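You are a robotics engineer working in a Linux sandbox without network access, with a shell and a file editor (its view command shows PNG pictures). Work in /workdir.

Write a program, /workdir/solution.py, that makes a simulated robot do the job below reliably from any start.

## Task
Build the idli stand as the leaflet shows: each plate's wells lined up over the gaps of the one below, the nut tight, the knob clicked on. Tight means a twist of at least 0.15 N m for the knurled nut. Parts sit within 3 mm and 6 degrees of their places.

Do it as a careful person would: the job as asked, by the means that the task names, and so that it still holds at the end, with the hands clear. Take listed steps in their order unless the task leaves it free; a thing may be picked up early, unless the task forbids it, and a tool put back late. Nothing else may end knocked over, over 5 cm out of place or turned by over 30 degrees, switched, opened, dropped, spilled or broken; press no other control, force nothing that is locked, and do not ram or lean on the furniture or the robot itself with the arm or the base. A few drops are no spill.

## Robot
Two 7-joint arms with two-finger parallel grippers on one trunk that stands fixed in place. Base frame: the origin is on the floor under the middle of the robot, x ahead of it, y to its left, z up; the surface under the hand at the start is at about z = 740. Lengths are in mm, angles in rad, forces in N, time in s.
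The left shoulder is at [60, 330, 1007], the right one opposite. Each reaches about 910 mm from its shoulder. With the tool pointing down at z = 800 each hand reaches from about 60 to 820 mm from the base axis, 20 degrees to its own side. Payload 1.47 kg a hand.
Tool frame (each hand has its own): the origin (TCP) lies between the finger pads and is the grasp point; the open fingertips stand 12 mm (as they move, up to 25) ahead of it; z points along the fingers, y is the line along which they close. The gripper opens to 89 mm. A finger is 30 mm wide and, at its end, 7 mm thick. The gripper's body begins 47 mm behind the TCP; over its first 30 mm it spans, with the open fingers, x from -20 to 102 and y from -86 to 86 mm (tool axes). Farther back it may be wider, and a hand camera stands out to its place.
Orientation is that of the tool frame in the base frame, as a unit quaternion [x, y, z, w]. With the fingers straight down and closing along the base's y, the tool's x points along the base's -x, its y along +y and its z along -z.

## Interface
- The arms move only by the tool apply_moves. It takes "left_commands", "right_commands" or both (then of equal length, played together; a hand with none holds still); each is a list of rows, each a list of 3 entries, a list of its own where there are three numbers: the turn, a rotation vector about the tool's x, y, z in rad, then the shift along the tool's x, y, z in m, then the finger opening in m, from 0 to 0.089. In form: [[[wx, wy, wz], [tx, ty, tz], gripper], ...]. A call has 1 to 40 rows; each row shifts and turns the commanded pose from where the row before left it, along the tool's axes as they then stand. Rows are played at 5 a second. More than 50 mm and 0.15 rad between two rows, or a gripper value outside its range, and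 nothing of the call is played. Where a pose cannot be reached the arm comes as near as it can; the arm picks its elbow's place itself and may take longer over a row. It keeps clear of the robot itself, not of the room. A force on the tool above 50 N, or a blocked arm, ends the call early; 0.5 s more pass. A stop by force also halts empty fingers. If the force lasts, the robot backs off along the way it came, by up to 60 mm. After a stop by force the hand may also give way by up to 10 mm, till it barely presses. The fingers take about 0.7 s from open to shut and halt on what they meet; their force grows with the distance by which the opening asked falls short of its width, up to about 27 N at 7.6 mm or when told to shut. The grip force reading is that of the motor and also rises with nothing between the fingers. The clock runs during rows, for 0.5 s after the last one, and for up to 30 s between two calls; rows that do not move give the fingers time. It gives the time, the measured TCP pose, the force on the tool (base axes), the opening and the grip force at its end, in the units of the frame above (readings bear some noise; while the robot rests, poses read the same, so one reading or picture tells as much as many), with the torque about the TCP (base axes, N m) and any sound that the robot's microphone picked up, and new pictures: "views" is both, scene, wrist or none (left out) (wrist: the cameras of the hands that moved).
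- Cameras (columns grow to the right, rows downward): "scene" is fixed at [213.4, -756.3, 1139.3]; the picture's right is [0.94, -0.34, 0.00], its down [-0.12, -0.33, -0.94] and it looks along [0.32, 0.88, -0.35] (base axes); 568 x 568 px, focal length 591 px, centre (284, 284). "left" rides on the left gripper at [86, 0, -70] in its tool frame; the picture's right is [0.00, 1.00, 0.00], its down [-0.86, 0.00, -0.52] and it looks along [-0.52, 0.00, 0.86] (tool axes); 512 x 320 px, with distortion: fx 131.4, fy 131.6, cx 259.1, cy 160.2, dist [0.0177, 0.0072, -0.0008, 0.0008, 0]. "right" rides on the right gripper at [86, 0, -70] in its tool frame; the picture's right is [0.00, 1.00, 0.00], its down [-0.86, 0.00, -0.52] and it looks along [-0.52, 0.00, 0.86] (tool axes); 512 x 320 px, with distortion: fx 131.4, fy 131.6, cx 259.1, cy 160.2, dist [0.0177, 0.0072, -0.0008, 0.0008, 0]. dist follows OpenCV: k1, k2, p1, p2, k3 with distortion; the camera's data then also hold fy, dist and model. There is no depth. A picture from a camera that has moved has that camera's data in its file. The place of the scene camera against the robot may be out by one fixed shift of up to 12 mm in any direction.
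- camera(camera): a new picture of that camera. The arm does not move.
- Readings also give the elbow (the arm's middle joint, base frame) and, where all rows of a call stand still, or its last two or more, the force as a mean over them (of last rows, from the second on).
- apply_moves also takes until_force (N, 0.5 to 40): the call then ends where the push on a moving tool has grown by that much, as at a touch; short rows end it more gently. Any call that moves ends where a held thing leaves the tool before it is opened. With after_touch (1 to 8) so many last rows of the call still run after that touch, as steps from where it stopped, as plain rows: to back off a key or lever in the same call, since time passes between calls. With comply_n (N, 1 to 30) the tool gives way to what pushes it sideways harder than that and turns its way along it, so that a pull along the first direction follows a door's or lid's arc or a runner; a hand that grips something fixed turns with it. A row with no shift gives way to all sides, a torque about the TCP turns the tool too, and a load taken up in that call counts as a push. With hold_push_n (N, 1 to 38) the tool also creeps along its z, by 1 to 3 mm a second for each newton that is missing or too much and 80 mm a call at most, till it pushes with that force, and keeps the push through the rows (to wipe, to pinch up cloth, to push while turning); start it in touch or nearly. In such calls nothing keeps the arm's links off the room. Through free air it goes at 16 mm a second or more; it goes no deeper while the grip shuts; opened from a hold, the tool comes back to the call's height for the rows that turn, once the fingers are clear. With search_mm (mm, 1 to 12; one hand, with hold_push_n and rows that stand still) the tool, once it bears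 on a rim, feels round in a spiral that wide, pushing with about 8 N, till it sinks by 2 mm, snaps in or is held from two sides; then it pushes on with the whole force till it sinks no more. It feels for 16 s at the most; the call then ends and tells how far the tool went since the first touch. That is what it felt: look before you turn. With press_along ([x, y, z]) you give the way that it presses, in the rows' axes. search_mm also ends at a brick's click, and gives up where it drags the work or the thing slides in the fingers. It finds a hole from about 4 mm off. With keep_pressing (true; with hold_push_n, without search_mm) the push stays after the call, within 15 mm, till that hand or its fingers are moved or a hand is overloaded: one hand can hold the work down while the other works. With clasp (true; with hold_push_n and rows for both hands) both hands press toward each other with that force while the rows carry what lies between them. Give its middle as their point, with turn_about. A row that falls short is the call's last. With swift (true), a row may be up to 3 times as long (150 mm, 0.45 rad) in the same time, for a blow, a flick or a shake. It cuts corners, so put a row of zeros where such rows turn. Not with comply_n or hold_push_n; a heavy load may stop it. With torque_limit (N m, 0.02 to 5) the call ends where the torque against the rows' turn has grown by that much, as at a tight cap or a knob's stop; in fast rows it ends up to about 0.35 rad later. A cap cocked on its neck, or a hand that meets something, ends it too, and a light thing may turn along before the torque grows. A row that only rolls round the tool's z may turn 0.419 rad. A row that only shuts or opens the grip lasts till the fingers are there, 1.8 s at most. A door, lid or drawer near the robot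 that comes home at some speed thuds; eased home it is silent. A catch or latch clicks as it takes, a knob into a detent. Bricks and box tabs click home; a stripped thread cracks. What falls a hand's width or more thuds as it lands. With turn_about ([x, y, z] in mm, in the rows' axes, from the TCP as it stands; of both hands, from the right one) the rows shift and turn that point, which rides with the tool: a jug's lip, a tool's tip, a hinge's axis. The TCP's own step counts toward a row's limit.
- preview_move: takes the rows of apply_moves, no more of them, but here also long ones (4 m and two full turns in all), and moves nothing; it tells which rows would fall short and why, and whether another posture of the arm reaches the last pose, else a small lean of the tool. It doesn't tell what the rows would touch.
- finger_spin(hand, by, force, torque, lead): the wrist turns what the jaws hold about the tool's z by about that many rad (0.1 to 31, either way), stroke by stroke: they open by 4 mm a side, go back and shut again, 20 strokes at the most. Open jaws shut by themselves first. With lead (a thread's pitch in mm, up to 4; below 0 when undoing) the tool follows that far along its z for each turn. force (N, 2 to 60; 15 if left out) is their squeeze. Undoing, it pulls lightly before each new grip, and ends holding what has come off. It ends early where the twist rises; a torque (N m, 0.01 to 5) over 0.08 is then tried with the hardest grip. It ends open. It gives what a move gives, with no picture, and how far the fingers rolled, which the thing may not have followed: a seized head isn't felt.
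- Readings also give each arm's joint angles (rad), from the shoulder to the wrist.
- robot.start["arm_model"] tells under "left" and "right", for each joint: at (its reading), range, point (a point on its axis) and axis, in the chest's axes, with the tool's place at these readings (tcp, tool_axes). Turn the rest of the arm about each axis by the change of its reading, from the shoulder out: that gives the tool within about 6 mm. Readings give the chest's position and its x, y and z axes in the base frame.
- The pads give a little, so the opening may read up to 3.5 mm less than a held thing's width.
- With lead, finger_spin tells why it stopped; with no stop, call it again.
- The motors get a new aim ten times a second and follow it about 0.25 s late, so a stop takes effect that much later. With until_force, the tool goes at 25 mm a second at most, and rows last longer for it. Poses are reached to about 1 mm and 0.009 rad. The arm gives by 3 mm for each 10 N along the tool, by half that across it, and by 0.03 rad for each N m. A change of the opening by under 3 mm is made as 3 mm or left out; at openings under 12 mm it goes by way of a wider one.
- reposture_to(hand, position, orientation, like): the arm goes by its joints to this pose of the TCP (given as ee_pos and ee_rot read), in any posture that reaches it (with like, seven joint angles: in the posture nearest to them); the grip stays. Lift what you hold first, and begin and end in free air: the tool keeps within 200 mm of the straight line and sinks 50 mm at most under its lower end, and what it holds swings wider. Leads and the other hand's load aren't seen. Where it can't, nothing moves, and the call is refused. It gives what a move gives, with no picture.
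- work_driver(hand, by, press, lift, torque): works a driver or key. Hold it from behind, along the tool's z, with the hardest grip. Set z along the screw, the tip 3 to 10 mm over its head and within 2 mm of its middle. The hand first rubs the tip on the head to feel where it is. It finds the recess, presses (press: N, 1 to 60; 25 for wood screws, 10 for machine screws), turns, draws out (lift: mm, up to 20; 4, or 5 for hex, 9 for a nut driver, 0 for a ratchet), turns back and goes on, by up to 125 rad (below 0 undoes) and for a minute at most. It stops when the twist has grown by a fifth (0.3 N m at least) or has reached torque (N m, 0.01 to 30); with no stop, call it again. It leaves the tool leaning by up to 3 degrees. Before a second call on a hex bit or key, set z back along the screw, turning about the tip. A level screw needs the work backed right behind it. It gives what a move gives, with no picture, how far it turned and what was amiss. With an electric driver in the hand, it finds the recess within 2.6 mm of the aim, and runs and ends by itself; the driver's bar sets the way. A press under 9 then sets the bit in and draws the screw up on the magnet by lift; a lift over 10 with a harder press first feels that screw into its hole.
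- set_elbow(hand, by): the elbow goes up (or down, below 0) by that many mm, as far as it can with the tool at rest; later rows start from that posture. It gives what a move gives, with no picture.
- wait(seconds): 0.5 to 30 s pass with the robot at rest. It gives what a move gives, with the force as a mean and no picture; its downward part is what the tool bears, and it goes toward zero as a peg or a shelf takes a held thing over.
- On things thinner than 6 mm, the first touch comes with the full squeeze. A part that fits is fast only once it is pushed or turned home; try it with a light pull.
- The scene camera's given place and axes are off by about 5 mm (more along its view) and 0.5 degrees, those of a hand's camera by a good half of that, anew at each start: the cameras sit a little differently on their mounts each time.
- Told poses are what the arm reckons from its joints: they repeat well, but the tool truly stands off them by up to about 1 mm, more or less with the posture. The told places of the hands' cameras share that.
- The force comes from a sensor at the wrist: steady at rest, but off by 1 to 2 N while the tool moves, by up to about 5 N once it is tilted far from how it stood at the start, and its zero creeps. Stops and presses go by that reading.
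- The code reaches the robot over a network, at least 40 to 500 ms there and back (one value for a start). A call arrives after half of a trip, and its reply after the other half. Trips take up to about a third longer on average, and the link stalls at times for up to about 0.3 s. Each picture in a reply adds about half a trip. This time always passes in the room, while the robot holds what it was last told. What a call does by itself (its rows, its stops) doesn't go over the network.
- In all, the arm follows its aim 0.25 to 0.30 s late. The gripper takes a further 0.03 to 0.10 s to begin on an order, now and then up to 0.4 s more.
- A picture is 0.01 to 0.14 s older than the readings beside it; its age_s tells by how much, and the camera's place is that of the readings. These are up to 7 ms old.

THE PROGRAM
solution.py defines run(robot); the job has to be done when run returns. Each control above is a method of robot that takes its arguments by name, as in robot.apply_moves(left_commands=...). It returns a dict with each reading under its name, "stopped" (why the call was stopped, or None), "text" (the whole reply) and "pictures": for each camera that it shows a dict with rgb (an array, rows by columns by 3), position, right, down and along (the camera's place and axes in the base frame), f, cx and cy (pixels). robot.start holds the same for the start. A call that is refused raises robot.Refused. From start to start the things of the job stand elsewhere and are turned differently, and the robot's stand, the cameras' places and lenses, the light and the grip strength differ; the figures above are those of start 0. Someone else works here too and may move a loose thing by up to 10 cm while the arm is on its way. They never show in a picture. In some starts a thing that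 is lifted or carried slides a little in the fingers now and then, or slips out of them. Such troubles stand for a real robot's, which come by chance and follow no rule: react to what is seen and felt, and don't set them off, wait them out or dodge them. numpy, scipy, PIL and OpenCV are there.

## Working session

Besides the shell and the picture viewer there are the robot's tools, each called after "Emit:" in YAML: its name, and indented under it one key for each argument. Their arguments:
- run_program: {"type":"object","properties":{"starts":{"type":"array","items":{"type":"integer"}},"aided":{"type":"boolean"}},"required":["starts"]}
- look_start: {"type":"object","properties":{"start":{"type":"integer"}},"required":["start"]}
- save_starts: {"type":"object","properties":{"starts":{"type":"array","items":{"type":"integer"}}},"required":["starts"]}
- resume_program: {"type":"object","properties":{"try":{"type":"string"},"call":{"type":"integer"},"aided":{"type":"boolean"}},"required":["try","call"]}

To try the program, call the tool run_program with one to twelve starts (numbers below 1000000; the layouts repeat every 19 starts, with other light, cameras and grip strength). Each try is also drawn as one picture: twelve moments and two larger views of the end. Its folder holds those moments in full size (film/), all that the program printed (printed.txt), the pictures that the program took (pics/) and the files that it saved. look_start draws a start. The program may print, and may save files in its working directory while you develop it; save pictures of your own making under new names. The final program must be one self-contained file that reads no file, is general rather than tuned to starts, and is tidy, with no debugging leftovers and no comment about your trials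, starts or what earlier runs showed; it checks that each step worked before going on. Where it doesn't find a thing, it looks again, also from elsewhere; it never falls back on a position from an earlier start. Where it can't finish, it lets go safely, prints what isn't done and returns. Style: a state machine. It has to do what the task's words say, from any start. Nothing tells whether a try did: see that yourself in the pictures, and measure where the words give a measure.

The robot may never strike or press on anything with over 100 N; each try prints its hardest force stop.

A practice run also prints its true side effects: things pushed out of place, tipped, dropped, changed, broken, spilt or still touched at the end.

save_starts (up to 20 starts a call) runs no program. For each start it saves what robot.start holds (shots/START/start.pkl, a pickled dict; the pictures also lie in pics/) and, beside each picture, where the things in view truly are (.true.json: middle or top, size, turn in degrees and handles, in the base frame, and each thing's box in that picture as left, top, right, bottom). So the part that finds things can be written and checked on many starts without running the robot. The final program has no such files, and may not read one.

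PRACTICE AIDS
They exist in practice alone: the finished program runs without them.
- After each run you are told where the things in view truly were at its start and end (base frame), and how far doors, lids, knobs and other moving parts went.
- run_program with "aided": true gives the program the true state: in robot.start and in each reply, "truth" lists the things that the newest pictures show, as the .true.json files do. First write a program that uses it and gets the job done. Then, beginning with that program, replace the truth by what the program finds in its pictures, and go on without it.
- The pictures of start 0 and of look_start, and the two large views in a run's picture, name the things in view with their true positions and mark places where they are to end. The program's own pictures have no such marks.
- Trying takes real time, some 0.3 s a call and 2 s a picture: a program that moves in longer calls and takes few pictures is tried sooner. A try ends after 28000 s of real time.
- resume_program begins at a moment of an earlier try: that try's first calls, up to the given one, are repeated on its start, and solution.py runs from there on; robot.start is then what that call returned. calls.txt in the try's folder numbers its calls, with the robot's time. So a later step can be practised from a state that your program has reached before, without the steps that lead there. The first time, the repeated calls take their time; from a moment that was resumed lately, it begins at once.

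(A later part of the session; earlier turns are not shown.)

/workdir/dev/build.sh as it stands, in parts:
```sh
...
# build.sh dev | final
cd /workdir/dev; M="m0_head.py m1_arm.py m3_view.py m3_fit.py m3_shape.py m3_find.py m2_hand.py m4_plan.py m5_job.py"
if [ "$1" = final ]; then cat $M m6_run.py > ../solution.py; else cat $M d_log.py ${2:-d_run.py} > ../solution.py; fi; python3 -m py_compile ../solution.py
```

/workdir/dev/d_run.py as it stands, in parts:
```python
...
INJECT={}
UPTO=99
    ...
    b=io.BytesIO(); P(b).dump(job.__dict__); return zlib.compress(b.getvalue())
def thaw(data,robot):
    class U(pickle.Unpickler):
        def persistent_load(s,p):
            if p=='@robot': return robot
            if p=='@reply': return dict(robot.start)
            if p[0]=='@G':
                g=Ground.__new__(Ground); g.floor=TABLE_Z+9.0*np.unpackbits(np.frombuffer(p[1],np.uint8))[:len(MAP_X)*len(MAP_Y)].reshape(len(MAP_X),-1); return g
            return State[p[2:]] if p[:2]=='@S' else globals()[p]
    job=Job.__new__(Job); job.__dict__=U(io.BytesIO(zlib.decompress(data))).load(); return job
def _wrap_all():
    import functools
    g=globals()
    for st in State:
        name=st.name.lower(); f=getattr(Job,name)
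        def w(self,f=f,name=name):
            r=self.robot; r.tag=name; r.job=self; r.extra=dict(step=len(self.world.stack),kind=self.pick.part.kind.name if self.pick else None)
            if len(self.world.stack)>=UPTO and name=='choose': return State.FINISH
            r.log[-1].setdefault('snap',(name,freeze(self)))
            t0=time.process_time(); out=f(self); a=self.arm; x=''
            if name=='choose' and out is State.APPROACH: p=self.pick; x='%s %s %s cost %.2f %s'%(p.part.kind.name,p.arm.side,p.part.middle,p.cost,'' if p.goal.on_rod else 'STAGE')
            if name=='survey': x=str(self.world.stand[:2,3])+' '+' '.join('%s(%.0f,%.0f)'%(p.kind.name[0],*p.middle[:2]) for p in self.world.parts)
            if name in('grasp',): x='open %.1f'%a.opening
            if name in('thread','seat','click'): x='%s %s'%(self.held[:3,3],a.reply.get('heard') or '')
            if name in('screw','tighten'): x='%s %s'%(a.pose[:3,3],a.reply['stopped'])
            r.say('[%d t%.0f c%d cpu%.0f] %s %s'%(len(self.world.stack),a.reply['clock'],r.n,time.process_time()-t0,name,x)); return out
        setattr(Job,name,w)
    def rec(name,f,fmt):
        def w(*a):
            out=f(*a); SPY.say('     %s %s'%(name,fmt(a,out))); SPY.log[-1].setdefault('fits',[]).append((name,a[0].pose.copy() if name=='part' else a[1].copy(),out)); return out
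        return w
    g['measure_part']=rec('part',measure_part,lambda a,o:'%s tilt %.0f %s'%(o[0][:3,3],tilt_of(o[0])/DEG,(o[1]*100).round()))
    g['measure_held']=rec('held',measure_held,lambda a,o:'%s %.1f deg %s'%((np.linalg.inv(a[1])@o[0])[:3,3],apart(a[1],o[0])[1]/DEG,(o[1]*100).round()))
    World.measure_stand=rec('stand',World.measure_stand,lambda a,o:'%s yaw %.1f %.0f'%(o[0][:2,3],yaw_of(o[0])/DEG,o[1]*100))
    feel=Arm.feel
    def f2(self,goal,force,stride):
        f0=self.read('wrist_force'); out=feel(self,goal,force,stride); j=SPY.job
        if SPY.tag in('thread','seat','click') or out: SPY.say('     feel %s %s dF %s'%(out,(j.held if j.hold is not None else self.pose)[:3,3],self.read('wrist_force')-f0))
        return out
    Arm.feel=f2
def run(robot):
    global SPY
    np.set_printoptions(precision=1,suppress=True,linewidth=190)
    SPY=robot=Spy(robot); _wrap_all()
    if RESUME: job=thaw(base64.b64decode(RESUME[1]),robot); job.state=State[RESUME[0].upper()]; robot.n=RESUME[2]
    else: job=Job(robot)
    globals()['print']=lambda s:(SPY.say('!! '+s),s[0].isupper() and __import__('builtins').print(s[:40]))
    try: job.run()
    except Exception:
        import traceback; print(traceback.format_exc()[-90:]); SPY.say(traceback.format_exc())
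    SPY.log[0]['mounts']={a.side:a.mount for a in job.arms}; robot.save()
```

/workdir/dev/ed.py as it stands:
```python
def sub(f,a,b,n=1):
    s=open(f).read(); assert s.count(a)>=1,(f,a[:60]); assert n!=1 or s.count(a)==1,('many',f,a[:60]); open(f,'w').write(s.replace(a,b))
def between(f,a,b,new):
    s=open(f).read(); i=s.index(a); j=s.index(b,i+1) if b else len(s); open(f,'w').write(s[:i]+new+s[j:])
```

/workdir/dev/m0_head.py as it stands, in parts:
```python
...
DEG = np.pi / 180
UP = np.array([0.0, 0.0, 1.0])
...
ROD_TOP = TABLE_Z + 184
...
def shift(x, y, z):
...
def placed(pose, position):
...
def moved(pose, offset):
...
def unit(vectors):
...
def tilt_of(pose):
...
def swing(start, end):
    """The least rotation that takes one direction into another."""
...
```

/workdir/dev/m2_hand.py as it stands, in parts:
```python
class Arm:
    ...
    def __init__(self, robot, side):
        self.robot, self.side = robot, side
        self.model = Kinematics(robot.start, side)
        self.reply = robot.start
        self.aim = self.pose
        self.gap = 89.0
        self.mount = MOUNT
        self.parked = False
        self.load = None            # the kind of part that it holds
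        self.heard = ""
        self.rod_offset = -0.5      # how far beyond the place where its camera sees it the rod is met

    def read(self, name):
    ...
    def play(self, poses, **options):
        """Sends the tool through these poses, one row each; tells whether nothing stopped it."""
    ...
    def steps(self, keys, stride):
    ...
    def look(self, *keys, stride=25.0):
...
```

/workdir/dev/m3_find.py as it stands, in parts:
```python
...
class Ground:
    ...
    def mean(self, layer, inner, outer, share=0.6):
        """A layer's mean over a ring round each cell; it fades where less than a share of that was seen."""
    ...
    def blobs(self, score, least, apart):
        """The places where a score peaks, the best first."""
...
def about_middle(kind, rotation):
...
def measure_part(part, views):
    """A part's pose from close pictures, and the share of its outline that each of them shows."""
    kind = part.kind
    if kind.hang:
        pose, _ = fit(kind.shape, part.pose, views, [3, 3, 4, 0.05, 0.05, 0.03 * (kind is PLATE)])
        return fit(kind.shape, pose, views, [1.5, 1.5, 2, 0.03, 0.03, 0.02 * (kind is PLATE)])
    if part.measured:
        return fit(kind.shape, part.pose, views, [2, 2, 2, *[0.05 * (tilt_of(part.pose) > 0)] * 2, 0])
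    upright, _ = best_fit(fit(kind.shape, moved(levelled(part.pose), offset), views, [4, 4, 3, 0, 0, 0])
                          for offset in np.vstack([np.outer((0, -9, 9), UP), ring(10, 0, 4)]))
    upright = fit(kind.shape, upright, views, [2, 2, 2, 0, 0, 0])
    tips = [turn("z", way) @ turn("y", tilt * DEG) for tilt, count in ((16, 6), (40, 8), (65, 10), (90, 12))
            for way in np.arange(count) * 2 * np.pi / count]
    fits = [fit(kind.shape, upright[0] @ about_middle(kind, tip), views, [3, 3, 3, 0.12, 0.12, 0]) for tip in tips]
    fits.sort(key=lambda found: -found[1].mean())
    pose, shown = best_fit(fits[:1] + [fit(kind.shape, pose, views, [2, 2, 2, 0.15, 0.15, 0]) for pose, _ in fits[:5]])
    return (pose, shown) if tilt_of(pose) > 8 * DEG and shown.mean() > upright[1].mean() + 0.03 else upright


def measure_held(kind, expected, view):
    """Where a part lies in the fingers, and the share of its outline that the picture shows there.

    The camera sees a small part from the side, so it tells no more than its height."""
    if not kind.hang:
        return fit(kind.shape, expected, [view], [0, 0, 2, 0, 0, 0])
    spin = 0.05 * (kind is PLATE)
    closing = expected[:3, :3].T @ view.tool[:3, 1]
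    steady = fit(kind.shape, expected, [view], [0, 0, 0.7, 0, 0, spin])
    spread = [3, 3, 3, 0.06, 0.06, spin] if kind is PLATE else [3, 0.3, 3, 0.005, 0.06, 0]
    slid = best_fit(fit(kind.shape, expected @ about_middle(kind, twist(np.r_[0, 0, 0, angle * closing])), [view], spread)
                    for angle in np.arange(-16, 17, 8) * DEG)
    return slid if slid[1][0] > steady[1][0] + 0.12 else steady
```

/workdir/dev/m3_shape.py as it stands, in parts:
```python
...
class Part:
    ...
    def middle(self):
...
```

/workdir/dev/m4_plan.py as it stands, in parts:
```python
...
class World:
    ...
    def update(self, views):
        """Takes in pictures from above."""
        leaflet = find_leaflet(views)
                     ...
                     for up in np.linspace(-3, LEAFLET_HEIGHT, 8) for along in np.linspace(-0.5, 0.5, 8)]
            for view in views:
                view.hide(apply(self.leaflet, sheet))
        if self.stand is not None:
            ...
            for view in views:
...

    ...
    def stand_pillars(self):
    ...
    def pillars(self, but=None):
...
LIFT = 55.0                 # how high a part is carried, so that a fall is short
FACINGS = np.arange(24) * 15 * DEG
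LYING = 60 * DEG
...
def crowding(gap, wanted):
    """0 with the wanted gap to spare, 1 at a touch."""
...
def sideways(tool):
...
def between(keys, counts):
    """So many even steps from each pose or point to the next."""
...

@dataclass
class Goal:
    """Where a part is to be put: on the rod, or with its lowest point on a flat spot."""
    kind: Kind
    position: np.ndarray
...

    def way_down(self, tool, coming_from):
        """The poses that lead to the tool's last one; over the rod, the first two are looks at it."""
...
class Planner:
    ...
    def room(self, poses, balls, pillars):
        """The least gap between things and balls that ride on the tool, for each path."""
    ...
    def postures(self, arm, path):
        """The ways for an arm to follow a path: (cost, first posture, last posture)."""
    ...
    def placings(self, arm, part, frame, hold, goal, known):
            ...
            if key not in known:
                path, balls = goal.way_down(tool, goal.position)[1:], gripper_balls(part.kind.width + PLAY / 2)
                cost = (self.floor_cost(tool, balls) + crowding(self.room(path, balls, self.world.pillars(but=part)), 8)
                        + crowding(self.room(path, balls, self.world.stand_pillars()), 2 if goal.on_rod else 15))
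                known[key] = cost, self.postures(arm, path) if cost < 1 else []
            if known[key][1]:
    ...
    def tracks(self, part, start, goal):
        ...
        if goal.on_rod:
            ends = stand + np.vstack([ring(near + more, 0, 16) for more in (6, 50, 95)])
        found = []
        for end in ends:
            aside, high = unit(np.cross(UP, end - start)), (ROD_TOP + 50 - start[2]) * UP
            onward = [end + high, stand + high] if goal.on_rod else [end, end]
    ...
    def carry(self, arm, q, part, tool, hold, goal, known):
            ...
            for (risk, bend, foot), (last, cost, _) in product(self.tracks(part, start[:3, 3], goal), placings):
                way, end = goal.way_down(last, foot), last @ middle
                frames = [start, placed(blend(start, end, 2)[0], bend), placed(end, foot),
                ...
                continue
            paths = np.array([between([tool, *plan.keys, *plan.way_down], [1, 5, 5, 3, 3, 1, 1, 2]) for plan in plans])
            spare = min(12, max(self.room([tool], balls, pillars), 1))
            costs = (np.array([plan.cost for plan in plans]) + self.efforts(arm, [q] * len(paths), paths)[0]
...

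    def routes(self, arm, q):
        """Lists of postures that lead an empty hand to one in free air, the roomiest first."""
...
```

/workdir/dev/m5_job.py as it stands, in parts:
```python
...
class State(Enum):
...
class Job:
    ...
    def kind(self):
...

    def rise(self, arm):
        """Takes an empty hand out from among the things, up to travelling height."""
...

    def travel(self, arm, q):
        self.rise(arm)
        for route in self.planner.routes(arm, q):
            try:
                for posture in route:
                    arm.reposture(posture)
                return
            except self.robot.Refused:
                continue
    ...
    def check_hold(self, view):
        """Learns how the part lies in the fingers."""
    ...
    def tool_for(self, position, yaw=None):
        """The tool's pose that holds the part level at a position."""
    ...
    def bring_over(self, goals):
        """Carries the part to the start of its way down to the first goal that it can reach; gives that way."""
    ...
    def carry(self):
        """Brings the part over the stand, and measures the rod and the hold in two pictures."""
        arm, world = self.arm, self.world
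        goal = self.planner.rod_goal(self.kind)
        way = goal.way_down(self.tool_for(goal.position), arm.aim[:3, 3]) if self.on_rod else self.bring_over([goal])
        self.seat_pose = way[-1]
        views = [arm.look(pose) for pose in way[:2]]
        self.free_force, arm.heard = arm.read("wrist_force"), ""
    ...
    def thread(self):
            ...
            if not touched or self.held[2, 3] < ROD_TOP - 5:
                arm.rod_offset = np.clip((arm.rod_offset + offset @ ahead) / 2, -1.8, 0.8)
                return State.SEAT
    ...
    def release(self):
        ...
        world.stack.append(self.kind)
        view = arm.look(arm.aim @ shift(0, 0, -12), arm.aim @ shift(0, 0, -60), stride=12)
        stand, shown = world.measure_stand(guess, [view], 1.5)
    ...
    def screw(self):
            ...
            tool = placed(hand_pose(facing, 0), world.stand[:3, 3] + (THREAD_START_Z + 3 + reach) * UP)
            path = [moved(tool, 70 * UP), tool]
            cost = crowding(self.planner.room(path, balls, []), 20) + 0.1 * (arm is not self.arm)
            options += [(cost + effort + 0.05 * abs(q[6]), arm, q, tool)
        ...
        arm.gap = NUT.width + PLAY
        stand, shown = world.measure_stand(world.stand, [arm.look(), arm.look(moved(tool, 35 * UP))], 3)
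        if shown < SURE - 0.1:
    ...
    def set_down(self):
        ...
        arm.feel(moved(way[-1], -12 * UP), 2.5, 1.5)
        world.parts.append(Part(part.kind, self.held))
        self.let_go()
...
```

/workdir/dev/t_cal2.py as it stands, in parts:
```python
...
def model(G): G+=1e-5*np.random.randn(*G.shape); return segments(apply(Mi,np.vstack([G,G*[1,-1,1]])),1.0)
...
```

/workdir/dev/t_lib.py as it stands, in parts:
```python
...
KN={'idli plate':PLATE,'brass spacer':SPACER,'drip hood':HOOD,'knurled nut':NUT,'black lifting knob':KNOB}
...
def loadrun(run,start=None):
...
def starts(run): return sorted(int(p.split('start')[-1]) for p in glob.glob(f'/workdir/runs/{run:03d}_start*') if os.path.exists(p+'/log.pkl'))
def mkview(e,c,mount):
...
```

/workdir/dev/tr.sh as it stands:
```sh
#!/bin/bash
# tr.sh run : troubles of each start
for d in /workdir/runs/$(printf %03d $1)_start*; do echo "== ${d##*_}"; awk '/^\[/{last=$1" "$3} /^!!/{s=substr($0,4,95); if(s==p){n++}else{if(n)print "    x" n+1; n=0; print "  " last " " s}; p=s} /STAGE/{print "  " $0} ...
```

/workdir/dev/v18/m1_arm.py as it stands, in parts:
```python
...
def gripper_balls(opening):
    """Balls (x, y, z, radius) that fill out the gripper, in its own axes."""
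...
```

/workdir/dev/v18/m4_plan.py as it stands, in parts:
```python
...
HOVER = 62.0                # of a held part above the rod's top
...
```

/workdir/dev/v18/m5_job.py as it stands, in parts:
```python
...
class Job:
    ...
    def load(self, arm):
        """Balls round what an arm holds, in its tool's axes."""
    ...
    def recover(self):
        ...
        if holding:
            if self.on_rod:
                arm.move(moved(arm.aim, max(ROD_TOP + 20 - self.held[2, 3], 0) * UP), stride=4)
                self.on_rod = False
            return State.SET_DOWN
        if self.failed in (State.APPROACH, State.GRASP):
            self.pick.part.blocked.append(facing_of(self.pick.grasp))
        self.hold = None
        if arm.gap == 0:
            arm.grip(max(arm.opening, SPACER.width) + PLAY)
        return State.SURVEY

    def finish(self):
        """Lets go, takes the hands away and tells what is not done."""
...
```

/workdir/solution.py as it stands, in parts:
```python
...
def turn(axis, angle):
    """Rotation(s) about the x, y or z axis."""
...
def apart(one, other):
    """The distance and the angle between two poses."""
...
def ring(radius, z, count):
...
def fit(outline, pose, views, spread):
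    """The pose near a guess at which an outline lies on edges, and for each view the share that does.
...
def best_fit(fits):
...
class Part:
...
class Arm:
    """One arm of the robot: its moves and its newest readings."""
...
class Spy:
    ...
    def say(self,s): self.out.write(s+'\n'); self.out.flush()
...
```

```bash
cd /workdir/dev; mkdir -p v20 && cp m*.py d_run.py v20/; cat > /tmp/e1.py <<'EOF'
from ed import *
f='m4_plan.py'
between(f,'    def way_down(self, tool, coming_from):','\n\n@dataclass\nclass Pick:','''    def way_down(self, tool):
        """The poses that lead down to the tool's last one."""
        heights = ROD_TOP - self.position[2] + np.array([HOVER, 0]) if self.on_rod else (LIFT, 20)
        return [moved(tool, height * UP) for height in (*heights, 0)]
''')
sub(f,'FACINGS = np.arange(24)','HOVER = 32.0                # how high it passes over the rod\nBACK_OFF = shift(0, 0, -60)  # from a part that the fingers have let go\nFACINGS = np.arange(24)')
sub(f,'path, balls = goal.way_down(tool, goal.position)[1:], gripper_balls','path, balls = goal.way_down(tool), gripper_balls')
sub(f,'known[key] = cost, self.postures(arm, path) if cost < 1 else []','known[key] = cost, self.postures(arm, [tool @ BACK_OFF] + path) if cost < 1 else []')
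sub(f,'way, end = goal.way_down(last, foot), last @ middle','way, end = goal.way_down(last), last @ middle')
sub(f,'''            paths = np.array([between([tool, *plan.keys, *plan.way_down], [1, 5, 5, 3, 3, 1, 1, 2]) for plan in plans])
''','''            paths = np.array([between([tool, *plan.keys, *plan.way_down, plan.way_down[-1] @ BACK_OFF],
                                      [1, 5, 5, 3, 3, 1, 2, 1]) for plan in plans])
''')
sub(f,'for more in (6, 50, 95)])','for more in (4, 45, 90)])')
sub(f,'high = unit(np.cross(UP, end - start)), (ROD_TOP + 50 - start[2]) * UP','high = unit(np.cross(UP, end - start)), (ROD_TOP + HOVER - start[2]) * UP')
sub(f,'''    def routes(self, arm, q):''','''    def retreat(self, arm):
        """The poses that take an empty hand out from among the things, up to travelling height."""
        start, ways = arm.aim, []
        inward = unit((arm.model.shoulder - start[:3, 3]) * [1, 1, 0])
        for back, pull, share in product((40, 0), (0, 70, 160), (0, 0.5, 1)):
            out = start @ shift(0, 0, -back)
            top = swing(out[:3, 2], unit((1 - share) * out[:3, 2] - share * UP)) @ out
            top = placed(top, np.append((out[:3, 3] + pull * inward)[:2], max(ROD_TOP + 85, out[2, 3])))
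            ways.append((0.2 * (not back) + pull / 2000 + 0.05 * share, [out, moved(out, 25 * UP), top]))
        paths = np.array([between([start, *keys], [2, 1, 8]) for _, keys in ways])
        gaps = self.room(paths[:, 2:], gripper_balls(arm.opening), self.world.pillars() + self.world.stand_pillars())
        efforts = np.minimum(self.efforts(arm, [arm.joints] * len(ways), paths)[0], 2)
        return ways[np.argmin([cost for cost, _ in ways] + efforts + 2 * crowding(gaps, 12))][1]

    def routes(self, arm, q):''')
f='m5_job.py'
between(f,'    def rise(self, arm):','        for route in self.planner.routes','''    def travel(self, arm, q):
        """Takes an empty hand up from among the things and through free air to a posture."""
        if arm.aim[2, 3] < ROD_TOP + 70:
            out, *rest = self.planner.retreat(arm)
            arm.play(arm.steps([out], 12))
            arm.play(arm.steps(rest, 25) + rest[-1:])
            arm.aim = arm.pose
''')
between(f,'''        way = goal.way_down(self.tool_for(goal.position), arm.aim[:3, 3])''','''        for view in views:
            outline''','''        if self.on_rod:
            way = goal.way_down(self.tool_for(goal.position))
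            views = [arm.look(way[0], moved(way[0], 60 * sideways(way[0])))]
        else:
            way, views = self.bring_over([goal]), []
            self.check_hold(arm.look())
            way = goal.way_down(self.tool_for(goal.position))
        self.seat_pose = way[-1]
        views.append(arm.look(way[0]))
        self.free_force, arm.heard = arm.read("wrist_force"), ""
        self.check_hold(views[-1])
''')
sub(f,'way, views = self.bring_over([goal]), []\n            self.check_hold(arm.look())\n            way =','self.bring_over([goal])\n            self.check_hold(arm.look())\n            views, way = [],')
sub(f,'measures the rod and the hold in two pictures."""','measures the hold and the rod; on a second try, from aside too."""')
sub(f,'view = arm.look(arm.aim @ shift(0, 0, -12), arm.aim @ shift(0, 0, -60), stride=12)','view = arm.look(arm.aim @ BACK_OFF, stride=12)')
sub(f,'''            path = [moved(tool, 70 * UP), tool]
''','''            inward = unit((arm.model.shoulder - tool[:3, 3]) * [1, 1, 0])
            path = [moved(tool, 75 * UP + 70 * inward), moved(tool, 24 * UP), tool]
''')
sub(f,'cost = crowding(self.planner.room(path, balls, []), 20) + 0.1','cost = crowding(self.planner.room(path, balls, []), 20) + 0.1')
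sub(f,'arm.look(moved(tool, 35 * UP))], 3)','arm.look(moved(tool, 24 * UP))], 3)')
sub(f,'np.clip((arm.rod_offset + offset @ ahead) / 2, -1.8, 0.8)','np.clip((arm.rod_offset + offset @ ahead) / 2, -1.5, 1.5)')
sub('m2_hand.py','self.rod_offset = -0.5      #','self.rod_offset = 0.0       #')
EOF
PYTHONPATH=. python3 /tmp/e1.py; sed -n '/def carry(self):/,/def thread/p' m5_job.py; cat t_ground.py t_part.py t_show.py t_pics.py
```

```text
    def carry(self):
        """Brings the part over the stand, and measures the hold and the rod; on a second try, from aside too."""
        arm, world = self.arm, self.world
        goal = self.planner.rod_goal(self.kind)
        if self.on_rod:
            way = goal.way_down(self.tool_for(goal.position))
            views = [arm.look(way[0], moved(way[0], 60 * sideways(way[0])))]
        else:
            self.bring_over([goal])
            self.check_hold(arm.look())
            views, way = [], goal.way_down(self.tool_for(goal.position))
        self.seat_pose = way[-1]
        views.append(arm.look(way[0]))
        self.free_force, arm.heard = arm.read("wrist_force"), ""
        self.check_hold(views[-1])
        for view in views:
            outline = [ring(self.kind.radius + 1.5, z, 24) for z in (-self.kind.hang * (self.kind is HOOD), self.kind.length)]
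            view.hide(apply(view.tool @ self.hold, np.vstack(outline + [ring(self.kind.radius - 12, -self.kind.hang, 24)])))
        stand, shown = world.measure_stand(world.stand, views, 3)
        if shown < SURE:
            raise Trouble("the stand is not where it was seen")
        world.stand = stand
        return State.THREAD

    def thread(self):
# t_ground.py run start call : the survey that ends at/after this call, as maps
from t_lib import *
def survey_views(L,c):
    M=L[0]['mounts']; i=next(i for i in range(c,len(L)) if L[i]['tag']=='survey'); j=i
    while j<len(L) and L[j]['tag']=='survey': j+=1
    while L[i-1]['tag']=='survey': i-=1
    return [mkview(e,s,M[s]) for e in L[i:j] for s in e.get('pictures',{}) if s!='scene'], L[j-1]
def rgbmap(V,z):
    P=np.stack(np.meshgrid(MAP_X,MAP_Y,[z],indexing='ij'),-1)[:,:,0]; t=0;w=1e-6
    for v in V:
        px=v.project(P); s=(sample(v.open,px)>.99)*(300/np.linalg.norm(P-v.eye,axis=-1))**8; t=t+s[...,None]*sample(v.rgb,px); w=w+s
    return (t/w[...,None]).clip(0,255).astype(np.uint8)
if __name__=='__main__':
    a=list(map(int,sys.argv[1:])); ims=[];lab=[]
    for run,st,c in zip(a[::3],a[1::3],a[2::3]):
        L=loadrun(run,st); V,e=survey_views(L,c); g=Ground(V,757); r=71
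        sc=g.mean(g.steel,r-10,r)-g.mean(g.steel,r,r+10)-(1-g.mean(g.steel,0,r-10))
        print(st,[(p[:2].tolist(),round(float(g.at(sc,[p])[0]),2)) for p in g.blobs(sc,0.1,30)])
        T={}
        for v in V:
            for t in v.e.get('truth') or []: T[(t['name'],tuple(np.round(np.array(t['centre'])/8)))]=t
        print([(t['name'].split()[-1],t['centre'],t['tilt']) for t in T.values() if t['name'] in KN])
        ims+=[rgbmap(V,757)[::-1,::-1],np.dstack([g.steel,g.brass,g.dark])[::-1,::-1].__mul__(255).astype(np.uint8)]; lab+=[st,st]
    mont([np.ascontiguousarray(i) for i in ims],2,'/tmp/m.png',labels=lab)
# t_part.py run start call [run start call...] : the close fits at a call
from t_lib import *
a=list(map(int,sys.argv[1:])); ims=[];lab=[]
for run,st,c in zip(a[::3],a[1::3],a[2::3]):
    L=loadrun(run,st); M=L[0]['mounts']
    i=next(i for i in range(c,len(L)) if any(f[0]=='part' for f in L[i].get('fits',[])))
    _,guess,(P,sh)=[f for f in L[i]['fits'] if f[0]=='part'][0]; kind={k.name:k for k in STEPS}[L[i]['extra']['kind']]
    for e in [e for e in L[max(i-6,0):i+1] if e.get('pictures') and e['tag']=='approach'][-2:]:
        s=list(e['pictures'])[0]; v=mkview(e,s,M[s]); pts,_=kind.shape(apply(np.linalg.inv(P),[v.eye])[0])
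        v.raw=(v.raw*(0.75+0.25*v.open[...,None])).astype(np.uint8)
        ims.append(zoom(v,apply(P,pts),Part(kind,guess).middle,*((90,2) if kind.hang else (30,6)))); lab.append('%d %d'%(st,e['call']))
mont(ims,4,'/tmp/m.png',labels=lab,scale=0.8)
# usage: t_show.py run start c0 c1  -> prints the calls
import sys; sys.argv+=[]
from t_lib import *
run,st,c0,c1=map(int,sys.argv[1:5]); L=loadrun(run,st)
for e in L:
    if c0<=e['call']<=c1:
        kw=e['kw']; s='left' if ('left_commands' in kw or kw.get('hand')=='left') else 'right'
        k={a.replace('_commands',''):b for a,b in kw.items() if a not in('position','orientation','like','hand')}
        print(e['call'],e['tag'][:6],e['name'][:5],k,e.get(s+'_ee_pos'),'F',e.get(s+'_wrist_force'),'o',e.get(s+'_opening'),e.get(s+'_gripper_force'),(e.get('stopped') or '')[:50],e.get('heard') or '', ('M',e.get(s+'_moment')) if len(sys.argv)>5 else '')
# usage: t_pics.py run start calls... -> crops round the tool centre
from t_lib import *
run,st=map(int,sys.argv[1:3]); L=loadrun(run,st); M=L[0]['mounts']; ims=[];lab=[]
half=int(os.environ.get('H',50)); k=int(os.environ.get('K',3))
for e in L:
    if str(e['call']) in sys.argv[3:]:
        for c in e.get('pictures',{}):
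            if c=='scene': continue
            v=mkview(e,c,M[c]); ims.append(zoom(v,[],apply(v.tool,[[0,0,22]])[0],half,k)); lab.append(e['call'])
mont(ims,int(os.environ.get('C',4)),'/tmp/m.png',labels=lab)
```

```bash
cd /workdir/dev; ./tr.sh 20 2>/dev/null | sed -n '/== 92/,/== 93/p'; python3 t_ground.py 20 92 705
```

```text
92 [([525.0, 110.0], 0.39), ([715.0, 257.5], 0.16), ([722.5, -37.5], 0.15), ([200.0, -427.5], 0.11), ([720.0, 137.5], 0.11), ([717.5, 192.5], 0.11), ([200.0, -247.5], 0.11)]
[('plate', [523.0, 110.0, 839.0], 0), ('spacer', [523.0, 110.0, 879.0], 0), ('plate', [524.0, 109.0, 791.0], 0), ('spacer', [523.0, 110.0, 855.0], 0), ('plate', [523.0, 110.0, 863.0], 0), ('spacer', [524.0, 110.0, 807.0], 0), ('plate', [524.0, 109.0, 767.0], 0), ('spacer', [524.0, 109.0, 783.0], 0), ('plate', [524.0, 110.0, 815.0], 0), ('spacer', [523.0, 110.0, 831.0], 0), ('hood', [524.0, 109.0, 887.0], 0), ('nut', [645.0, -52.0, 746.0], 180), ('knob', [595.0, -280.0, 764.0], 0)]
```

View /tmp/m.png

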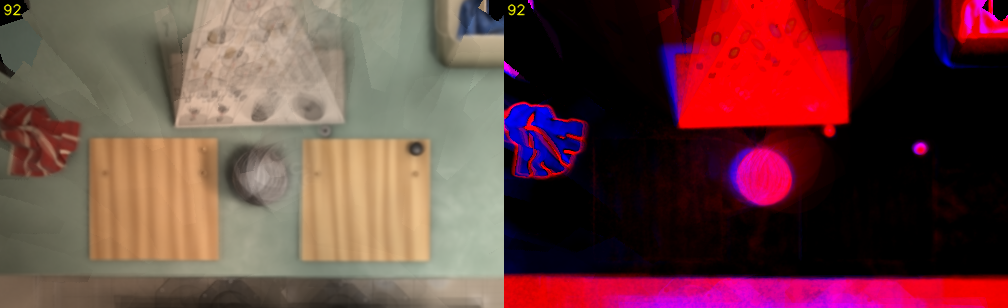

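```bash
cd /workdir/dev; cat > /tmp/e2.py <<'EOF'
from ed import *
f='m3_find.py'
between(f,'    bare = ground.mean(1 - np.maximum','    places = ground.blobs(score, 0.35','''    crowded = ground.mean(np.maximum(steel, 2 * ground.cloth), 23, 31, 0.3)
    score = ground.mean(steel, 0, 12, 0.9) - 2.5 * crowded - 0.6 * (1 - ground.mean(ground.seen, 23, 31, 1))
''')
EOF
PYTHONPATH=. python3 /tmp/e2.py; cat > t_survey.py <<'EOF'
# t_survey.py run [starts] : redo every survey, compare with the truth
from t_lib import *
import io,zlib
src=open('d_run.py').read(); exec(src[src.index('def thaw'):src.index('def _wrap_all')])
class Rb: pass
def surveys(L):
    i=0
    while i<len(L):
        if L[i].get('snap',('',))[0]=='survey':
            j=i+1
            while j<len(L) and L[j]['tag']=='survey' and L[j-1].get('snap',('',))[0]!='survey' or j==i+1: j+=1
            yield i,j
        i+=1
def world_at(L,i):
    r=Rb(); r.start=L[i]; return thaw(L[i]['snap'][1],r)
def truth_of(es):
    T={}
    for e in es:
        for t in e.get('truth') or []:
            if t['name'] in KN:
                for k in [k for k,o in T.items() if o['name']==t['name'] and np.linalg.norm(np.subtract(o['centre'],t['centre']))<5]: del T[k]
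                T[len(T),e['call'],tuple(t['centre'])]=t
    return list(T.values())
if __name__=='__main__':
  run=int(sys.argv[1])
  for st in list(map(int,sys.argv[2:])) or starts(run):
    L=loadrun(run,st); M=L[0]['mounts']
    for i,j in surveys(L):
        es=L[i+(i>0):j]; V=[mkview(e,s,M[s]) for e in es for s in e.get('pictures',{}) if s!='scene']
        if len(V)<5: continue
        w=world_at(L,i).world; w.update(V); T=truth_of(es); out=[]
        if w.stand is None: print(st,i,'NO STAND'); continue
        T=[t for t in T if np.linalg.norm(np.array(t['centre'][:2])-w.stand[:2,3])>6]; used=set()
        for t in T:
            c=[p for p in w.parts if np.linalg.norm((p.middle-t['centre'])[:2])<14 and p.kind is KN[t['name']]]
            if not c: out.append('MISS %s %s tilt %d'%(t['name'].split()[-1],t['centre'],t['tilt']))
            else:
                used.add(id(c[0]))
                if c[0].doubt>0.25 or abs(tilt_of(c[0].pose)/DEG-t['tilt'])>6 and c[0].kind.hang: out.append('%s d%.1f tilt %.0f/%d'%(c[0].kind.name,c[0].doubt,tilt_of(c[0].pose)/DEG,t['tilt']))
        out+=['FALSE %s %s d%.1f'%(p.kind.name,p.middle.round(),p.doubt) for p in w.parts if id(p) not in used]
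        if out: print(st,i,len(w.stack),'; '.join(out),flush=True)
EOF
time python3 t_survey.py 20
```

```text
78 364 10 hood d0.3 tilt 4/180
86 57 1 plate d0.2 tilt 6/0
90 337 10 MISS hood [755.0, 213.0, 789.0] tilt 35; FALSE hood [786. 216. 764.] d0.2
real	1m27.465s
user	2m25.351s
sys	0m1.542s
```

```bash
cd /workdir/dev; python3 - <<'EOF'
import re
s=open('/workdir/runs/020_start92/trace.txt').read().split('\n')
i=[n for n,l in enumerate(s) if re.match(r'\[\d+ t\d+ c3[5-9]\d',l)][0]
print('\n'.join(l[:150] for l in s[i:i+75] if 'feel' not in l))
EOF
cat t_small.py
```

```text
[9 t875 c362 cpu3] survey [524.1 109.3] h(546,-156) s(612,552) k(594,-281) n(702,-225)
[9 t875 c362 cpu1] choose spacer left [611.9 552.1 746.5] cost 0.63 
     part [607.5 547.7 749.2] tilt 90 [74. 71.]
[9 t894 c369 cpu1] approach 
[9 t894 c369 cpu1] choose spacer left [612.5 551.9 749.3] cost 2.13 STAGE
     part [607.6 549.5 748.3] tilt 88 [76. 78.]
     part [607.7 549.7 747.8] tilt 88 [78. 77. 85.]
[9 t918 c379 cpu0] approach 
     held [-0.   0.   0.3] 0.0 deg [80.]
[9 t927 c384 cpu0] grasp open 18.3
[9 t939 c388 cpu0] set_down 
[9 t939 c388 cpu1] choose spacer left [382.8 432.9 757. ] cost 1.00 
     part [381.5 435.  746.5] tilt 21 [73. 78.]
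[9 t959 c397 cpu1] approach 
[9 t959 c397 cpu1] choose spacer left [381.9 432.8 752.5] cost 0.90 
     part [382.9 432.3 745.4] tilt 23 [61. 54.]
[9 t973 c403 cpu0] approach 
[9 t973 c403 cpu0] choose spacer left [383.4 429.9 751.4] cost 1.07 
     part [383.6 432.4 748.4] tilt 18 [60. 57.]
     part [383.5 431.5 749.8] tilt 23 [56. 67. 55.]
[9 t992 c412 cpu0] approach 
     held [ 0.   0.  -1.5] 0.0 deg [56.]
[9 t1001 c417 cpu0] grasp open 18.3
     held [-0.  -0.  -0.3] 0.0 deg [57.]
     stand [523.3 107.5] yaw 30.4 79
[9 t1011 c420 cpu1] carry 
[9 t1089 c467 cpu0] thread [522.9 107.  945.4] 
     held [-0.   0.  -0.2] 0.0 deg [57.]
     stand [523.  107.3] yaw 30.4 79
[9 t1093 c469 cpu0] carry 
!! thread: the spacer does not find the rod
[9 t1261 c567 cpu0] recover 
[9 t1274 c571 cpu0] set_down 
     stand [523.9 108.8] yaw 30.2 73
     stand [523.9 108.8] yaw 30.2 73
[9 t1311 c590 cpu2] survey [523.9 108.8] h(547,-156) s(380,-252) k(593,-280) n(703,-222)
[9 t1311 c590 cpu2] choose spacer right [ 380.1 -252.4  755.5] cost 0.61 
     part [ 379.2 -258.7  757.2] tilt 89 [80. 84.]
[9 t1327 c596 cpu1] approach 
[9 t1327 c596 cpu1] choose spacer right [ 377.7 -252.4  757.4] cost 0.94 
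     part [ 380.8 -260.5  756.8] tilt 91 [73. 74.]
     part [ 381.1 -260.5  756.8] tilt 94 [73. 75. 74.]
[9 t1345 c603 cpu0] approach 
     held [0.  0.  1.3] 0.0 deg [71.]
[9 t1355 c608 cpu0] grasp open 18.3
# refits all first close looks at small parts of some runs and compares with the truth
from t_lib import *
bad=0;n=0;t0=time.time()
for run in map(int,sys.argv[1:]):
  for st in starts(run):
    L=loadrun(run,st); M=L[0]['mounts']; prev=None
    for i,e in enumerate(L):
      for f in e.get('fits',[]):
        if f[0]!='part' or e['extra']['kind'] in('plate','hood') or tilt_of(f[1])>0 or not L[i-1].get('pictures') or L[i-2].get('pictures') and L[i-2]['tag']=='approach': continue
        kind={k.name:k for k in STEPS}[e['extra']['kind']]; V=[mkview(x,list(x['pictures'])[0],M[list(x['pictures'])[0]]) for x in L[i-1:i+1]]
        ts=[t for x in L[i-1:i+1] for t in x.get('truth') or [] if KN.get(t['name']) is kind]
        if not ts: continue
        t=min(ts,key=lambda t:np.linalg.norm(t['centre']-f[1][:3,3]))
        P,sh=measure_part(Part(kind,f[1]),V); d=Part(kind,P).middle-t['centre']; tl=tilt_of(P)/DEG; tt=min(t['tilt'],180-t['tilt']); n+=1
        if np.linalg.norm(d+[0,0,1])>2.5 or abs(min(tl,180-tl)-tt)>6 or sh.mean()<.55 or tt>30: print(run,st,e['call'],kind.name,'guess',(Part(kind,f[1]).middle-t['centre']).round(),'err',d.round(1),'tilt %.0f/%d'%(tl,t['tilt']),(100*sh).round())
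print(n,'fits %.1fs each'%((time.time()-t0)/n))
```

```bash
cd /workdir/dev; cat > t_sup.py <<'EOF'
from t_lib import *
from collections import defaultdict
D=defaultdict(list)
for run in map(int,sys.argv[1:]):
  for st in starts(run):
    for e in loadrun(run,st):
      for f in e.get('fits',[]):
        if f[0] in('part','held'):
            sh=f[2][1]; k=e['extra']['kind']
            D[(k,f[0],len(sh) if f[0]=='part' else e['tag'])].append((round(100*sh.mean()),round(100*sh[-1]),st,e['call']))
for k in sorted(D,key=str):
    v=sorted(D[k]); print(k,len(v),'med',v[len(v)//2][0],'low',[(a,c,d) for a,b,c,d in v[:5]],'last',sorted(b for a,b,c,d in v)[:5])
EOF
python3 t_sup.py 20
```

```text
('hood', 'held', 'carry') 9 med 66 low [(56, 94, 430), (61, 79, 353), (63, 81, 392), (64, 85, 363), (66, 77, 313)] last [56, 61, 63, 64, 66]
('hood', 'held', 'grasp') 11 med 71 low [(57, 80, 402), (58, 94, 427), (60, 81, 389), (61, 90, 333), (64, 77, 310)] last [57, 58, 60, 61, 64]
('hood', 'held', 'seat') 10 med 68 low [(60, 94, 438), (62, 81, 406), (64, 81, 411), (66, 79, 362), (66, 80, 413)] last [60, 62, 64, 66, 66]
('hood', 'part', 2) 22 med 75 low [(17, 90, 427), (19, 90, 498), (22, 78, 497), (27, 78, 408), (27, 78, 387)] last [17, 23, 24, 24, 27]
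('hood', 'part', 3) 14 med 75 low [(50, 78, 556), (55, 86, 371), (58, 85, 328), (68, 90, 328), (71, 81, 384)] last [10, 12, 48, 66, 67]
('knob', 'held', 'carry') 7 med 68 low [(59, 91, 482), (60, 79, 451), (68, 77, 386), (68, 94, 505), (69, 81, 487)] last [59, 60, 68, 68, 69]
('knob', 'held', 'grasp') 7 med 70 low [(63, 79, 448), (64, 91, 479), (70, 80, 483), (70, 81, 484), (71, 77, 383)] last [63, 64, 70, 70, 71]
('knob', 'part', 2) 7 med 79 low [(75, 81, 478), (76, 94, 496), (78, 79, 442), (79, 80, 477), (79, 85, 453)] last [77, 77, 78, 79, 79]
('knob', 'part', 3) 7 med 80 low [(75, 94, 497), (75, 81, 479), (79, 91, 474), (80, 77, 378), (80, 80, 478)] last [77, 77, 78, 82, 82]
('nut', 'held', 'carry') 8 med 69 low [(57, 94, 457), (58, 81, 429), (59, 91, 422), (66, 80, 433), (69, 77, 339)] last [57, 58, 59, 66, 69]
('nut', 'held', 'grasp') 9 med 67 low [(58, 81, 426), (61, 94, 454), (62, 85, 392), (65, 77, 336), (67, 80, 430)] last [58, 61, 62, 65, 67]
('nut', 'part', 2) 11 med 68 low [(60, 92, 695), (62, 92, 653), (64, 81, 420), (65, 80, 424), (66, 85, 386)] last [59, 60, 64, 64, 67]
('nut', 'part', 3) 10 med 69 low [(64, 80, 425), (64, 92, 654), (64, 92, 696), (66, 81, 421), (67, 85, 387)] last [62, 65, 68, 69, 69]
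('plate', 'held', 'carry') 60 med 60 low [(43, 94, 142), (49, 94, 28), (51, 81, 29), (51, 81, 96), (52, 86, 248)] last [43, 49, 51, 51, 52]
('plate', 'held', 'grasp') 61 med 60 low [(47, 94, 139), (49, 81, 26), (49, 81, 93), (49, 94, 25), (49, 94, 221)] last [47, 49, 49, 49, 49]
('plate', 'held', 'seat') 71 med 60 low [(45, 94, 151), (46, 81, 105), (49, 86, 272), (49, 94, 37), (51, 81, 38)] last [45, 46, 49, 49, 51]
('plate', 'part', 2) 64 med 71 low [(58, 94, 133), (60, 94, 185), (61, 92, 76), (63, 81, 20), (63, 94, 215)] last [56, 57, 61, 61, 62]
('plate', 'part', 3) 64 med 70 low [(46, 94, 186), (52, 91, 25), (53, 93, 285), (56, 94, 134), (60, 92, 77)] last [17, 17, 18, 52, 55]
('spacer', 'held', 'carry') 62 med 69 low [(53, 86, 204), (54, 86, 296), (57, 92, 420), (57, 92, 469), (59, 81, 61)] last [53, 54, 57, 57, 59]
('spacer', 'held', 'grasp') 65 med 70 low [(49, 86, 293), (56, 90, 304), (56, 92, 417), (57, 94, 385), (59, 86, 201)] last [49, 56, 56, 57, 59]
('spacer', 'part', 2) 88 med 79 low [(57, 92, 403), (59, 92, 411), (64, 86, 287), (67, 94, 379), (69, 94, 44)] last [54, 57, 61, 66, 67]
('spacer', 'part', 3) 73 med 79 low [(58, 94, 345), (59, 92, 412), (62, 86, 288), (67, 94, 380), (68, 86, 340)] last [33, 55, 62, 64, 64]
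```

```bash
cd /workdir/dev; cat > /tmp/e3.py <<'EOF'
from ed import *
f='m3_find.py'
between(f,'    if part.measured:\n','def measure_held','''    known = fit(kind.shape, part.pose, views, [2, 2, 2, *[0.05 * (tilt_of(part.pose) > 0)] * 2, 0])
    if part.measured and known[1].mean() > 0.7:
        return known
    upright, _ = best_fit(fit(kind.shape, shift(*part.middle - kind.length / 2 * UP + offset), views, [4, 4, 3, 0, 0, 0])
                          for offset in np.vstack([np.outer((0, -9, 9), UP), ring(10, 0, 4)]))
    upright = fit(kind.shape, upright, views, [2, 2, 2, 0, 0, 0])
    tips = [turn("z", way) @ turn("y", tilt * DEG) for tilt, count in ((16, 6), (40, 8), (65, 10), (90, 12))
            for way in np.arange(count) * 2 * np.pi / count]
    fits = [fit(kind.shape, upright[0] @ about_middle(kind, tip), views, [3, 3, 3, 0.12, 0.12, 0]) for tip in tips]
    fits.sort(key=lambda found: -found[1].mean())
    tipped = best_fit(fits[:1] + [fit(kind.shape, pose, views, [2, 2, 2, 0.15, 0.15, 0]) for pose, _ in fits[:5]])
    found = tipped if tilt_of(tipped[0]) > 8 * DEG and tipped[1].mean() > upright[1].mean() + 0.03 else upright
    return known if part.measured and known[1].mean() > found[1].mean() - 0.03 else found


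''')
sub('m5_job.py','world.parts.append(Part(part.kind, self.held))','world.parts.append(Part(part.kind, self.held, measured=True))')
sub('d_run.py','    Arm.feel=f2\n','''    Arm.feel=f2
    move=Arm.move; done=set(); dice=np.random.default_rng(int(SPY.start['pictures']['left']['rgb'].sum()) if SPY.start.get('pictures') else INJECT.get('seed',0))
    first=dice.integers(*INJECT.get('first',(0,1)))
    def m2(self,*keys,**kw):
        j=SPY.job; n=len(j.world.stack)
        if (INJECT and SPY.tag=='carry' and self.load and len(keys)==1 and apart(self.aim,keys[0])[0]>50 and n>=first and n not in done
                and self.load.name[0] in INJECT.get('kinds','pshnk')):
            done.add(n); d=apart(self.aim,keys[0])[0]; s=INJECT.get('at',dice.uniform(10,d+22))
            poses=self.steps([keys[0]],25); end=moved(keys[0],-(s-d)*UP) if s>d else None
            k=len(poses) if end is not None else int(round(s/d*len(poses)))
            poses=poses+[end]*5 if end is not None else (poses+poses[-1:]*3)[:k+3]
            k+=3 if end is not None else 1
            steps=np.linalg.inv([self.aim]+poses[:-1])@poses; w=self.load.width
            rows=[[Rotation.from_matrix(x[:3,:3]).as_rotvec().tolist(),(x[:3,3]/1000).tolist(),(w+12)/1000*(i>=k)] for i,x in enumerate(steps)]
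            SPY.say('!! INJECT %s %.0f of %.0f'%(self.load.name,s,d))
            self.reply=self.robot.apply_moves(**{self.side+'_commands':rows}); self.aim=self.pose
            self.play([self.aim]*3)
        return move(self,*keys,**kw)
    Arm.move=m2
''')
sub('d_run.py',"            if len(self.world.stack)>=UPTO","            if self.troubles>INJECT.get('most',99) and name=='choose': return State.FINISH\n            if len(self.world.stack)>=UPTO")
EOF
PYTHONPATH=. python3 /tmp/e3.py; ./build.sh dev; echo "INJECT=dict(first=(0,11),most=2)" >> ../solution.py; timeout 500 python3 t_plan.py 29 35 22 2>&1 | tail -5
```

```text
29 10  pL0.9 sL0.6 pL0.9 sL0.6 pL0.9 sL0.6 pL1.0 sR0.6 pR0.9 sR0.7 hR0.9 nR0.2* nR0.6 kR0.6 26s
35 16  pL0.9 sL0.6 pL0.9 sL0.6 pL0.9 sL0.6 pL0.9 sL0.6 pL1.0 sL0.7 hL0.9 nR0.6 kR0.6 28s
22 3  pL0.9 sL0.6 pL0.9 sL0.6 pL0.9 sL0.6 pL0.9 sR0.7 pR1.0 sR1.8* sR0.6 hR0.9 nR0.6 kR0.7 24s
```

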